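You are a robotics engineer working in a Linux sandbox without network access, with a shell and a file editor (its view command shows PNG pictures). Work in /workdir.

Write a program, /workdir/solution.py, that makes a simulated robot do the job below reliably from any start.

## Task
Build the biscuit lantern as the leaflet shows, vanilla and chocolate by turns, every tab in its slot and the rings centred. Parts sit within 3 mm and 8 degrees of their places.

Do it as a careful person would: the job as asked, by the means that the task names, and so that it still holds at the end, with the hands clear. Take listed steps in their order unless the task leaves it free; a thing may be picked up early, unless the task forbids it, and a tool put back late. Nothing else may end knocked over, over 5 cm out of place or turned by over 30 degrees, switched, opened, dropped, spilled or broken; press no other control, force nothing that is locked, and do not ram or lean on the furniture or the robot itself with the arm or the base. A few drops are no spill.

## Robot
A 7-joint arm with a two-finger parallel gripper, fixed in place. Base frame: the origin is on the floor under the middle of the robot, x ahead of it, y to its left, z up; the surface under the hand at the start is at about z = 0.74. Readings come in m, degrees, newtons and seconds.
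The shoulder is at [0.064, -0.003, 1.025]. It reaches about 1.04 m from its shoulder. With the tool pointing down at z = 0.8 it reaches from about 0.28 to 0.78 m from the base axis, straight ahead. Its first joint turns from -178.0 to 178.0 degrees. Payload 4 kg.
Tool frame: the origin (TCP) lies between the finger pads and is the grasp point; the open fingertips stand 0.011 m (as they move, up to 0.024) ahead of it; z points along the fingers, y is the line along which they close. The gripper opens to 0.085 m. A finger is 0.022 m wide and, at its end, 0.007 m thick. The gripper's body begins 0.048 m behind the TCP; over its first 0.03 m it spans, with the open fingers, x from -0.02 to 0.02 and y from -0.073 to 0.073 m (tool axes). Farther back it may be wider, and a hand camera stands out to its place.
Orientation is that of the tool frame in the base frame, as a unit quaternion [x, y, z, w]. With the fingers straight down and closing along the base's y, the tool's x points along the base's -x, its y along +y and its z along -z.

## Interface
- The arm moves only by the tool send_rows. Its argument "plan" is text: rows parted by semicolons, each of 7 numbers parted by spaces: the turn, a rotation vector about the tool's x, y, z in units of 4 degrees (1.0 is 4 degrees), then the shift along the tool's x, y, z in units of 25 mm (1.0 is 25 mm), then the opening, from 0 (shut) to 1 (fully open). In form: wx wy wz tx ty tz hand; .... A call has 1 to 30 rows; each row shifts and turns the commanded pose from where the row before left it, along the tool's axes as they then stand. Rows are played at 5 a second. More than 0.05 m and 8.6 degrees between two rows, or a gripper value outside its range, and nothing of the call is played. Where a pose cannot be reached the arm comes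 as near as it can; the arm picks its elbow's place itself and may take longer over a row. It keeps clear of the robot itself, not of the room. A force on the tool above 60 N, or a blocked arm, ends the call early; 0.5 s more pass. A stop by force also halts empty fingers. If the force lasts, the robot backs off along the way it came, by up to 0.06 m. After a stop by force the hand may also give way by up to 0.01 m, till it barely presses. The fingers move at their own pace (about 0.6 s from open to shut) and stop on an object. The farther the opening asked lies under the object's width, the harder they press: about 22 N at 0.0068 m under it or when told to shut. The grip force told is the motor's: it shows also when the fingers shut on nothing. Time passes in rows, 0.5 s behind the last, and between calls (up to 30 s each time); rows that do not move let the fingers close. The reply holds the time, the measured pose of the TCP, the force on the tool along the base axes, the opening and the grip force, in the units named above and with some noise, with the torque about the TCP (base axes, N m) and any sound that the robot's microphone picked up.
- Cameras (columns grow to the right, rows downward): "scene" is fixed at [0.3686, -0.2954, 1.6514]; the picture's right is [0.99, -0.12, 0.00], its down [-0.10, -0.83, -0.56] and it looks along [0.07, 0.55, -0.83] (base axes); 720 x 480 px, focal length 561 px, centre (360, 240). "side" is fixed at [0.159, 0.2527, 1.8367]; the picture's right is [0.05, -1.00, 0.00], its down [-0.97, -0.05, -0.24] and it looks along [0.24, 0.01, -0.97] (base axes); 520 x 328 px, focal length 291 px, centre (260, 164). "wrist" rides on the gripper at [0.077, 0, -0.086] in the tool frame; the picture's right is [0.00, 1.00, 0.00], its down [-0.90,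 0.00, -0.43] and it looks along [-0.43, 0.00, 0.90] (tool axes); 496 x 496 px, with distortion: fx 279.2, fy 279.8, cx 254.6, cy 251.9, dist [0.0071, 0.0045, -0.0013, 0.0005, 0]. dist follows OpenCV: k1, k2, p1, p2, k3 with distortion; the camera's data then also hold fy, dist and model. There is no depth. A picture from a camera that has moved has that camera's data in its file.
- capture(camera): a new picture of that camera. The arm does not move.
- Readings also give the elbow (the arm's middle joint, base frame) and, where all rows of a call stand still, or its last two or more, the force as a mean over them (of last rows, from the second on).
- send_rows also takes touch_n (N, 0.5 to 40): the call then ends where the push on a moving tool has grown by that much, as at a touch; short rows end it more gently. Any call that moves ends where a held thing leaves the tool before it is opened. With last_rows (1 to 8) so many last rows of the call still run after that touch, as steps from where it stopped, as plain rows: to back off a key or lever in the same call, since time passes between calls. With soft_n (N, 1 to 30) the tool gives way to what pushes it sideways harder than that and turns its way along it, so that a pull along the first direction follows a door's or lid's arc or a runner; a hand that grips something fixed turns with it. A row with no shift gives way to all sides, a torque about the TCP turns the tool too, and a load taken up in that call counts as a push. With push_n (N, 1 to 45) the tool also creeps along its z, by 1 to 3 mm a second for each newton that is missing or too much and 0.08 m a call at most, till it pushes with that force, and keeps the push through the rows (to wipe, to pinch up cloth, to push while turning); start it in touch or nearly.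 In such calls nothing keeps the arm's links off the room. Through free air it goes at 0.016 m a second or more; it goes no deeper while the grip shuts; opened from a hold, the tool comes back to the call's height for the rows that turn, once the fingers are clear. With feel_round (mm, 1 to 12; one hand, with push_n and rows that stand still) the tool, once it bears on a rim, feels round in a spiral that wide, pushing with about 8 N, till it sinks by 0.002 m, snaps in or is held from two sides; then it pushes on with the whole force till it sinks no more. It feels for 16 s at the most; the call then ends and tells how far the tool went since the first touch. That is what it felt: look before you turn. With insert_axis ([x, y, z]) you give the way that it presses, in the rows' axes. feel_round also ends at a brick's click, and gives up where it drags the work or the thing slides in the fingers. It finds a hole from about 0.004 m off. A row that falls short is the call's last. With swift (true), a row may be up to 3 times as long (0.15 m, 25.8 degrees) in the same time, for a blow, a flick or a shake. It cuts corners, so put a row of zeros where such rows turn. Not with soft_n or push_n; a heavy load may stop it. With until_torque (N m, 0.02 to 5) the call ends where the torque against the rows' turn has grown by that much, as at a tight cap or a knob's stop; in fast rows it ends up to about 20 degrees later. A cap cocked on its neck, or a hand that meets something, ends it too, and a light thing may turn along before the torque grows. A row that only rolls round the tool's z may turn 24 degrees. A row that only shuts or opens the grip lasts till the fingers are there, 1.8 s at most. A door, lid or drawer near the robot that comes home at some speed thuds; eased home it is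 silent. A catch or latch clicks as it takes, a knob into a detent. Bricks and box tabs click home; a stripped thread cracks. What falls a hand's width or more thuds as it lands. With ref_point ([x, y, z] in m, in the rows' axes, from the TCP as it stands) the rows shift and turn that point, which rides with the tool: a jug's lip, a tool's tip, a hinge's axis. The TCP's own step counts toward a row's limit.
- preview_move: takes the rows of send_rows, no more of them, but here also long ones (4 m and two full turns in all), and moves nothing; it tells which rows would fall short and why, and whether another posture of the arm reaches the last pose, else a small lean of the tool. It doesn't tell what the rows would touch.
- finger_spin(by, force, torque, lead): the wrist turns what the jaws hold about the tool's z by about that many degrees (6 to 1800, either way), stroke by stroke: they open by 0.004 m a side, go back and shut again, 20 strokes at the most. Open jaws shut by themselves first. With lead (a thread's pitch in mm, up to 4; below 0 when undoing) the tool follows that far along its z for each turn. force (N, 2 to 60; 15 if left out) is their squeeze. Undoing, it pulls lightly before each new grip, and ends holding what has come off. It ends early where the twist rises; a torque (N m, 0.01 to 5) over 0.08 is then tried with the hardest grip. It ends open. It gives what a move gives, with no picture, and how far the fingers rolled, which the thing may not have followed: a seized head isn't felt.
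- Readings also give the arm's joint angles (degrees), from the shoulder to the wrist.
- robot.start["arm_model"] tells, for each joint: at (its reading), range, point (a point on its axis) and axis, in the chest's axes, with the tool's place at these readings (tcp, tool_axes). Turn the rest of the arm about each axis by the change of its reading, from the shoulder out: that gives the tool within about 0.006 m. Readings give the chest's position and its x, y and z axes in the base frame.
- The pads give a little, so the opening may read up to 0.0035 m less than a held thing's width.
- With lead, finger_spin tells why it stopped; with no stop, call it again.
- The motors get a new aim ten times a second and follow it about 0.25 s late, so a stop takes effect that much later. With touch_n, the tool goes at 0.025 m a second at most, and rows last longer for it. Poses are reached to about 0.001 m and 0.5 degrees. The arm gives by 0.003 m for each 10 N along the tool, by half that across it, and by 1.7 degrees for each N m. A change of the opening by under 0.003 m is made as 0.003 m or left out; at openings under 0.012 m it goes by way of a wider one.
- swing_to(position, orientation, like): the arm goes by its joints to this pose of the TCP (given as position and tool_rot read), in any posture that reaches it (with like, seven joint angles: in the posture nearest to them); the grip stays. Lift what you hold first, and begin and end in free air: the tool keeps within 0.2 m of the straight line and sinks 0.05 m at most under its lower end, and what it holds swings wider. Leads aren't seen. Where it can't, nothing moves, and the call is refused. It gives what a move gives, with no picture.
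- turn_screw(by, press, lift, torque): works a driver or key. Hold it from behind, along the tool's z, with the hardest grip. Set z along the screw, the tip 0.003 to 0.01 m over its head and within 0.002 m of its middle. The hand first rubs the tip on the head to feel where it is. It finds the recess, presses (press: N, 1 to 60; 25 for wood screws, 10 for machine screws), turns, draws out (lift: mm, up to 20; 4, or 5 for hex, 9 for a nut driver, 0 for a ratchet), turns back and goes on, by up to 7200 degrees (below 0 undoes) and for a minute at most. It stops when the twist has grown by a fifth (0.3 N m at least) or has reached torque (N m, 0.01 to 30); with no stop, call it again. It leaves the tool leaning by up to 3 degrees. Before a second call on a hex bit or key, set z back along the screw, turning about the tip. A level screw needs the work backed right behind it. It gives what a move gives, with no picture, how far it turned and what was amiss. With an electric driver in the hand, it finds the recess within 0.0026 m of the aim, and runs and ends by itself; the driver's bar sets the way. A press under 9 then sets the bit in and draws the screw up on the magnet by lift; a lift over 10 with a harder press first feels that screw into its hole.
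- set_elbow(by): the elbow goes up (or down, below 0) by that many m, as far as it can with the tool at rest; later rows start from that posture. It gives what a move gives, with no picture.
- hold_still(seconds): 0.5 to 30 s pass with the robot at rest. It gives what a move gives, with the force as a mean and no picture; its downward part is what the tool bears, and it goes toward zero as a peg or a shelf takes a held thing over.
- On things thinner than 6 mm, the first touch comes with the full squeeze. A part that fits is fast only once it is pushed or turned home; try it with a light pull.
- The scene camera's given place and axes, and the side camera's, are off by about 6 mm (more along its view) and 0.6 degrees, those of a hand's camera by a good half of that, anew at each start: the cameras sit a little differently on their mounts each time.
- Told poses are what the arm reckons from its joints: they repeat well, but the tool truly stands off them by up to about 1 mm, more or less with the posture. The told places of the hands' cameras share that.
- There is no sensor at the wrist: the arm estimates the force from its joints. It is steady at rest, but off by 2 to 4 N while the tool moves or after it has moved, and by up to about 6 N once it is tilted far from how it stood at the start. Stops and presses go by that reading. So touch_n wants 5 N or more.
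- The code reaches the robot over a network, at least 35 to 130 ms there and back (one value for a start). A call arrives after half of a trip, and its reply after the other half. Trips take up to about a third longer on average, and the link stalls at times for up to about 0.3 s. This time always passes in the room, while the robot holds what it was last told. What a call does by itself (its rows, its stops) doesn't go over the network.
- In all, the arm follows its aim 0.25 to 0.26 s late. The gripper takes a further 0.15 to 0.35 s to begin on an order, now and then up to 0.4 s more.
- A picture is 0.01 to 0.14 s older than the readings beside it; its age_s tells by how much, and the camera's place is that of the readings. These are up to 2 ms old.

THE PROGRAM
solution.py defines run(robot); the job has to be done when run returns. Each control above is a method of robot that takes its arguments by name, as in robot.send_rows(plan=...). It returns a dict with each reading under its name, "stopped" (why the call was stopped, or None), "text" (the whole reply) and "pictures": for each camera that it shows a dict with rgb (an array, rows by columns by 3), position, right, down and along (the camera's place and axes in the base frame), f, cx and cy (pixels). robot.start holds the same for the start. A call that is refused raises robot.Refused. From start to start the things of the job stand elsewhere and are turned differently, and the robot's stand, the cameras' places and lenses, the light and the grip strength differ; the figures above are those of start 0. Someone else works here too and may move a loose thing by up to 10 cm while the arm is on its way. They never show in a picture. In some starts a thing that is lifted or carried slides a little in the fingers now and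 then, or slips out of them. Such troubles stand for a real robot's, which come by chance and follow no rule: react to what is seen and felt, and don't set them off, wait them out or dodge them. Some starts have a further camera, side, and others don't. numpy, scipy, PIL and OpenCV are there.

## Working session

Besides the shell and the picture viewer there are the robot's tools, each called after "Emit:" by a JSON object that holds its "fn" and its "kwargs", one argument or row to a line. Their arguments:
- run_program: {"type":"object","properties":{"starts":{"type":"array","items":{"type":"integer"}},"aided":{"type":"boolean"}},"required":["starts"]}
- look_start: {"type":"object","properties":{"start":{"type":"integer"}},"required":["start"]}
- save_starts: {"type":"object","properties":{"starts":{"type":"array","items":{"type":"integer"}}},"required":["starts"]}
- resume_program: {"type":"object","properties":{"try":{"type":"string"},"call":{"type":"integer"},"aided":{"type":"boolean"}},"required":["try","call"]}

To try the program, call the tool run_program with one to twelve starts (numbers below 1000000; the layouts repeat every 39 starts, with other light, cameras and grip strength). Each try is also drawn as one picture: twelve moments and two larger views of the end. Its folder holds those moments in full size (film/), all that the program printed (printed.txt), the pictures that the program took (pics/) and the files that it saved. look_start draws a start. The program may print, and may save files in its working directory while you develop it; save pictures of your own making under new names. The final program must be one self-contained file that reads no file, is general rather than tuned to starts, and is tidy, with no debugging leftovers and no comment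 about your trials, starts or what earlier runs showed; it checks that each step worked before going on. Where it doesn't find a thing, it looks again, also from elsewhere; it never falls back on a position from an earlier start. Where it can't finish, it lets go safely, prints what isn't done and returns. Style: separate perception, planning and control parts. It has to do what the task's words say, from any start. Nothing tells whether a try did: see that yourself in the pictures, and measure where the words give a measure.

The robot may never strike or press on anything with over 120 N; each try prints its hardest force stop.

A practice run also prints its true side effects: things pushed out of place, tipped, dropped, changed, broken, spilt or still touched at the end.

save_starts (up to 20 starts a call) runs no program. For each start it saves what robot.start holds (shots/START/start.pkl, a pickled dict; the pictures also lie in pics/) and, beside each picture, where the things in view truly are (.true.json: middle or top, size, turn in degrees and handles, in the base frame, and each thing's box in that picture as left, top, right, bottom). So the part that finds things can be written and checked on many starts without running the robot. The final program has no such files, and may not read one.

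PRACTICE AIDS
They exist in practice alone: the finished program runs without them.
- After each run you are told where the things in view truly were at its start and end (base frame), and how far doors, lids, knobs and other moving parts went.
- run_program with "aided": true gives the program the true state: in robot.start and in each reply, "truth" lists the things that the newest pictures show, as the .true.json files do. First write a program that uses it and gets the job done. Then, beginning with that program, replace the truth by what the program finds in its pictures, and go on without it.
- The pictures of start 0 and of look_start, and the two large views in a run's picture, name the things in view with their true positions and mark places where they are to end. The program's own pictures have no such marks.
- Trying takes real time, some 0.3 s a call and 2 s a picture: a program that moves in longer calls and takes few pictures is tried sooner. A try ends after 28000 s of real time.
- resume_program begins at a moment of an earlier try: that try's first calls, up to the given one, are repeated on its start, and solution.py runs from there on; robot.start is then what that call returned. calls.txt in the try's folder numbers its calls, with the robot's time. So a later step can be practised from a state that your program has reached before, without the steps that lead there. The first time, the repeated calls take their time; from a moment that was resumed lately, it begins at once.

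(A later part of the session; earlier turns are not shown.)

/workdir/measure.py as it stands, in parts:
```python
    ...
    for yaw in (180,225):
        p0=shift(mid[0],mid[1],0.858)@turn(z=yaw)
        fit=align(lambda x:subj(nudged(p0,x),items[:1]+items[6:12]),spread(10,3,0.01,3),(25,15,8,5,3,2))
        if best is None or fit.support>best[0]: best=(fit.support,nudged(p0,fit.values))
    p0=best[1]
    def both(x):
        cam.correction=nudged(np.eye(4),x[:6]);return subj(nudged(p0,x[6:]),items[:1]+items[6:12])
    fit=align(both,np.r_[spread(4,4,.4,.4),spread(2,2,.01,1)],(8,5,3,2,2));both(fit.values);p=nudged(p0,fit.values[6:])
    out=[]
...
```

```bash
cd /workdir; export OMP_NUM_THREADS=1; sed -e "s#for d in sorted(sum.*#for d in ['runs/029_start96']:#" -e "s#p0=shift(mid\[0\],mid\[1\],0.858)#p0=shift(0.47,-0.05,0.858)#" -e "s#^    p0=best\[1\]#    p0=shift(0.47,-0.05,0.858)@turn(z=180)#" -e "s#spread(2,2,.01,1)\],(8,5,3,2,2)#spread(2,2,.01,1)],(20,14,10,8,5,3,2,2)#" measure.py > /tmp/m2.py; python3 - < /tmp/m2.py; cat runs/032_start14[23]/printed.txt runs/035_*/printed.txt | sort | uniq -c; grep -l slipped runs/029_*/printed.txt runs/03[0125]_*/printed.txt; cmp solution.py runs/035_start154/solution.py && echo same
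```

```text
029_start96 0.76 0.5 0.2 0.8 0.4 0.1 0.8 dz-0.7 tilt0.3 yaw-0.8
{'largest ring': 0.5, 'large ring': 0.2, 'middle ring': 0.8, 'small ring': 0.4, 'smallest ring': 0.1, 'finial': 0.8}
      1 Trying again: the chocolate leaf does not go into its seat.
      1 Trying again: the fingers did not get hold of the finial.
      1 Trying again: the finial lies otherwise than it seemed.
      3 Trying again: the finial slipped out of the fingers.
      1 Trying again: the finial was not where it was seen.
      1 Trying again: the small ring slipped out of the fingers.
      1 Trying again: the smallest ring was not where it was seen.
      1 Trying again: there was no room to take the finial.
runs/030_start120/printed.txt
runs/031_start131/printed.txt
runs/035_start148/printed.txt
same
```

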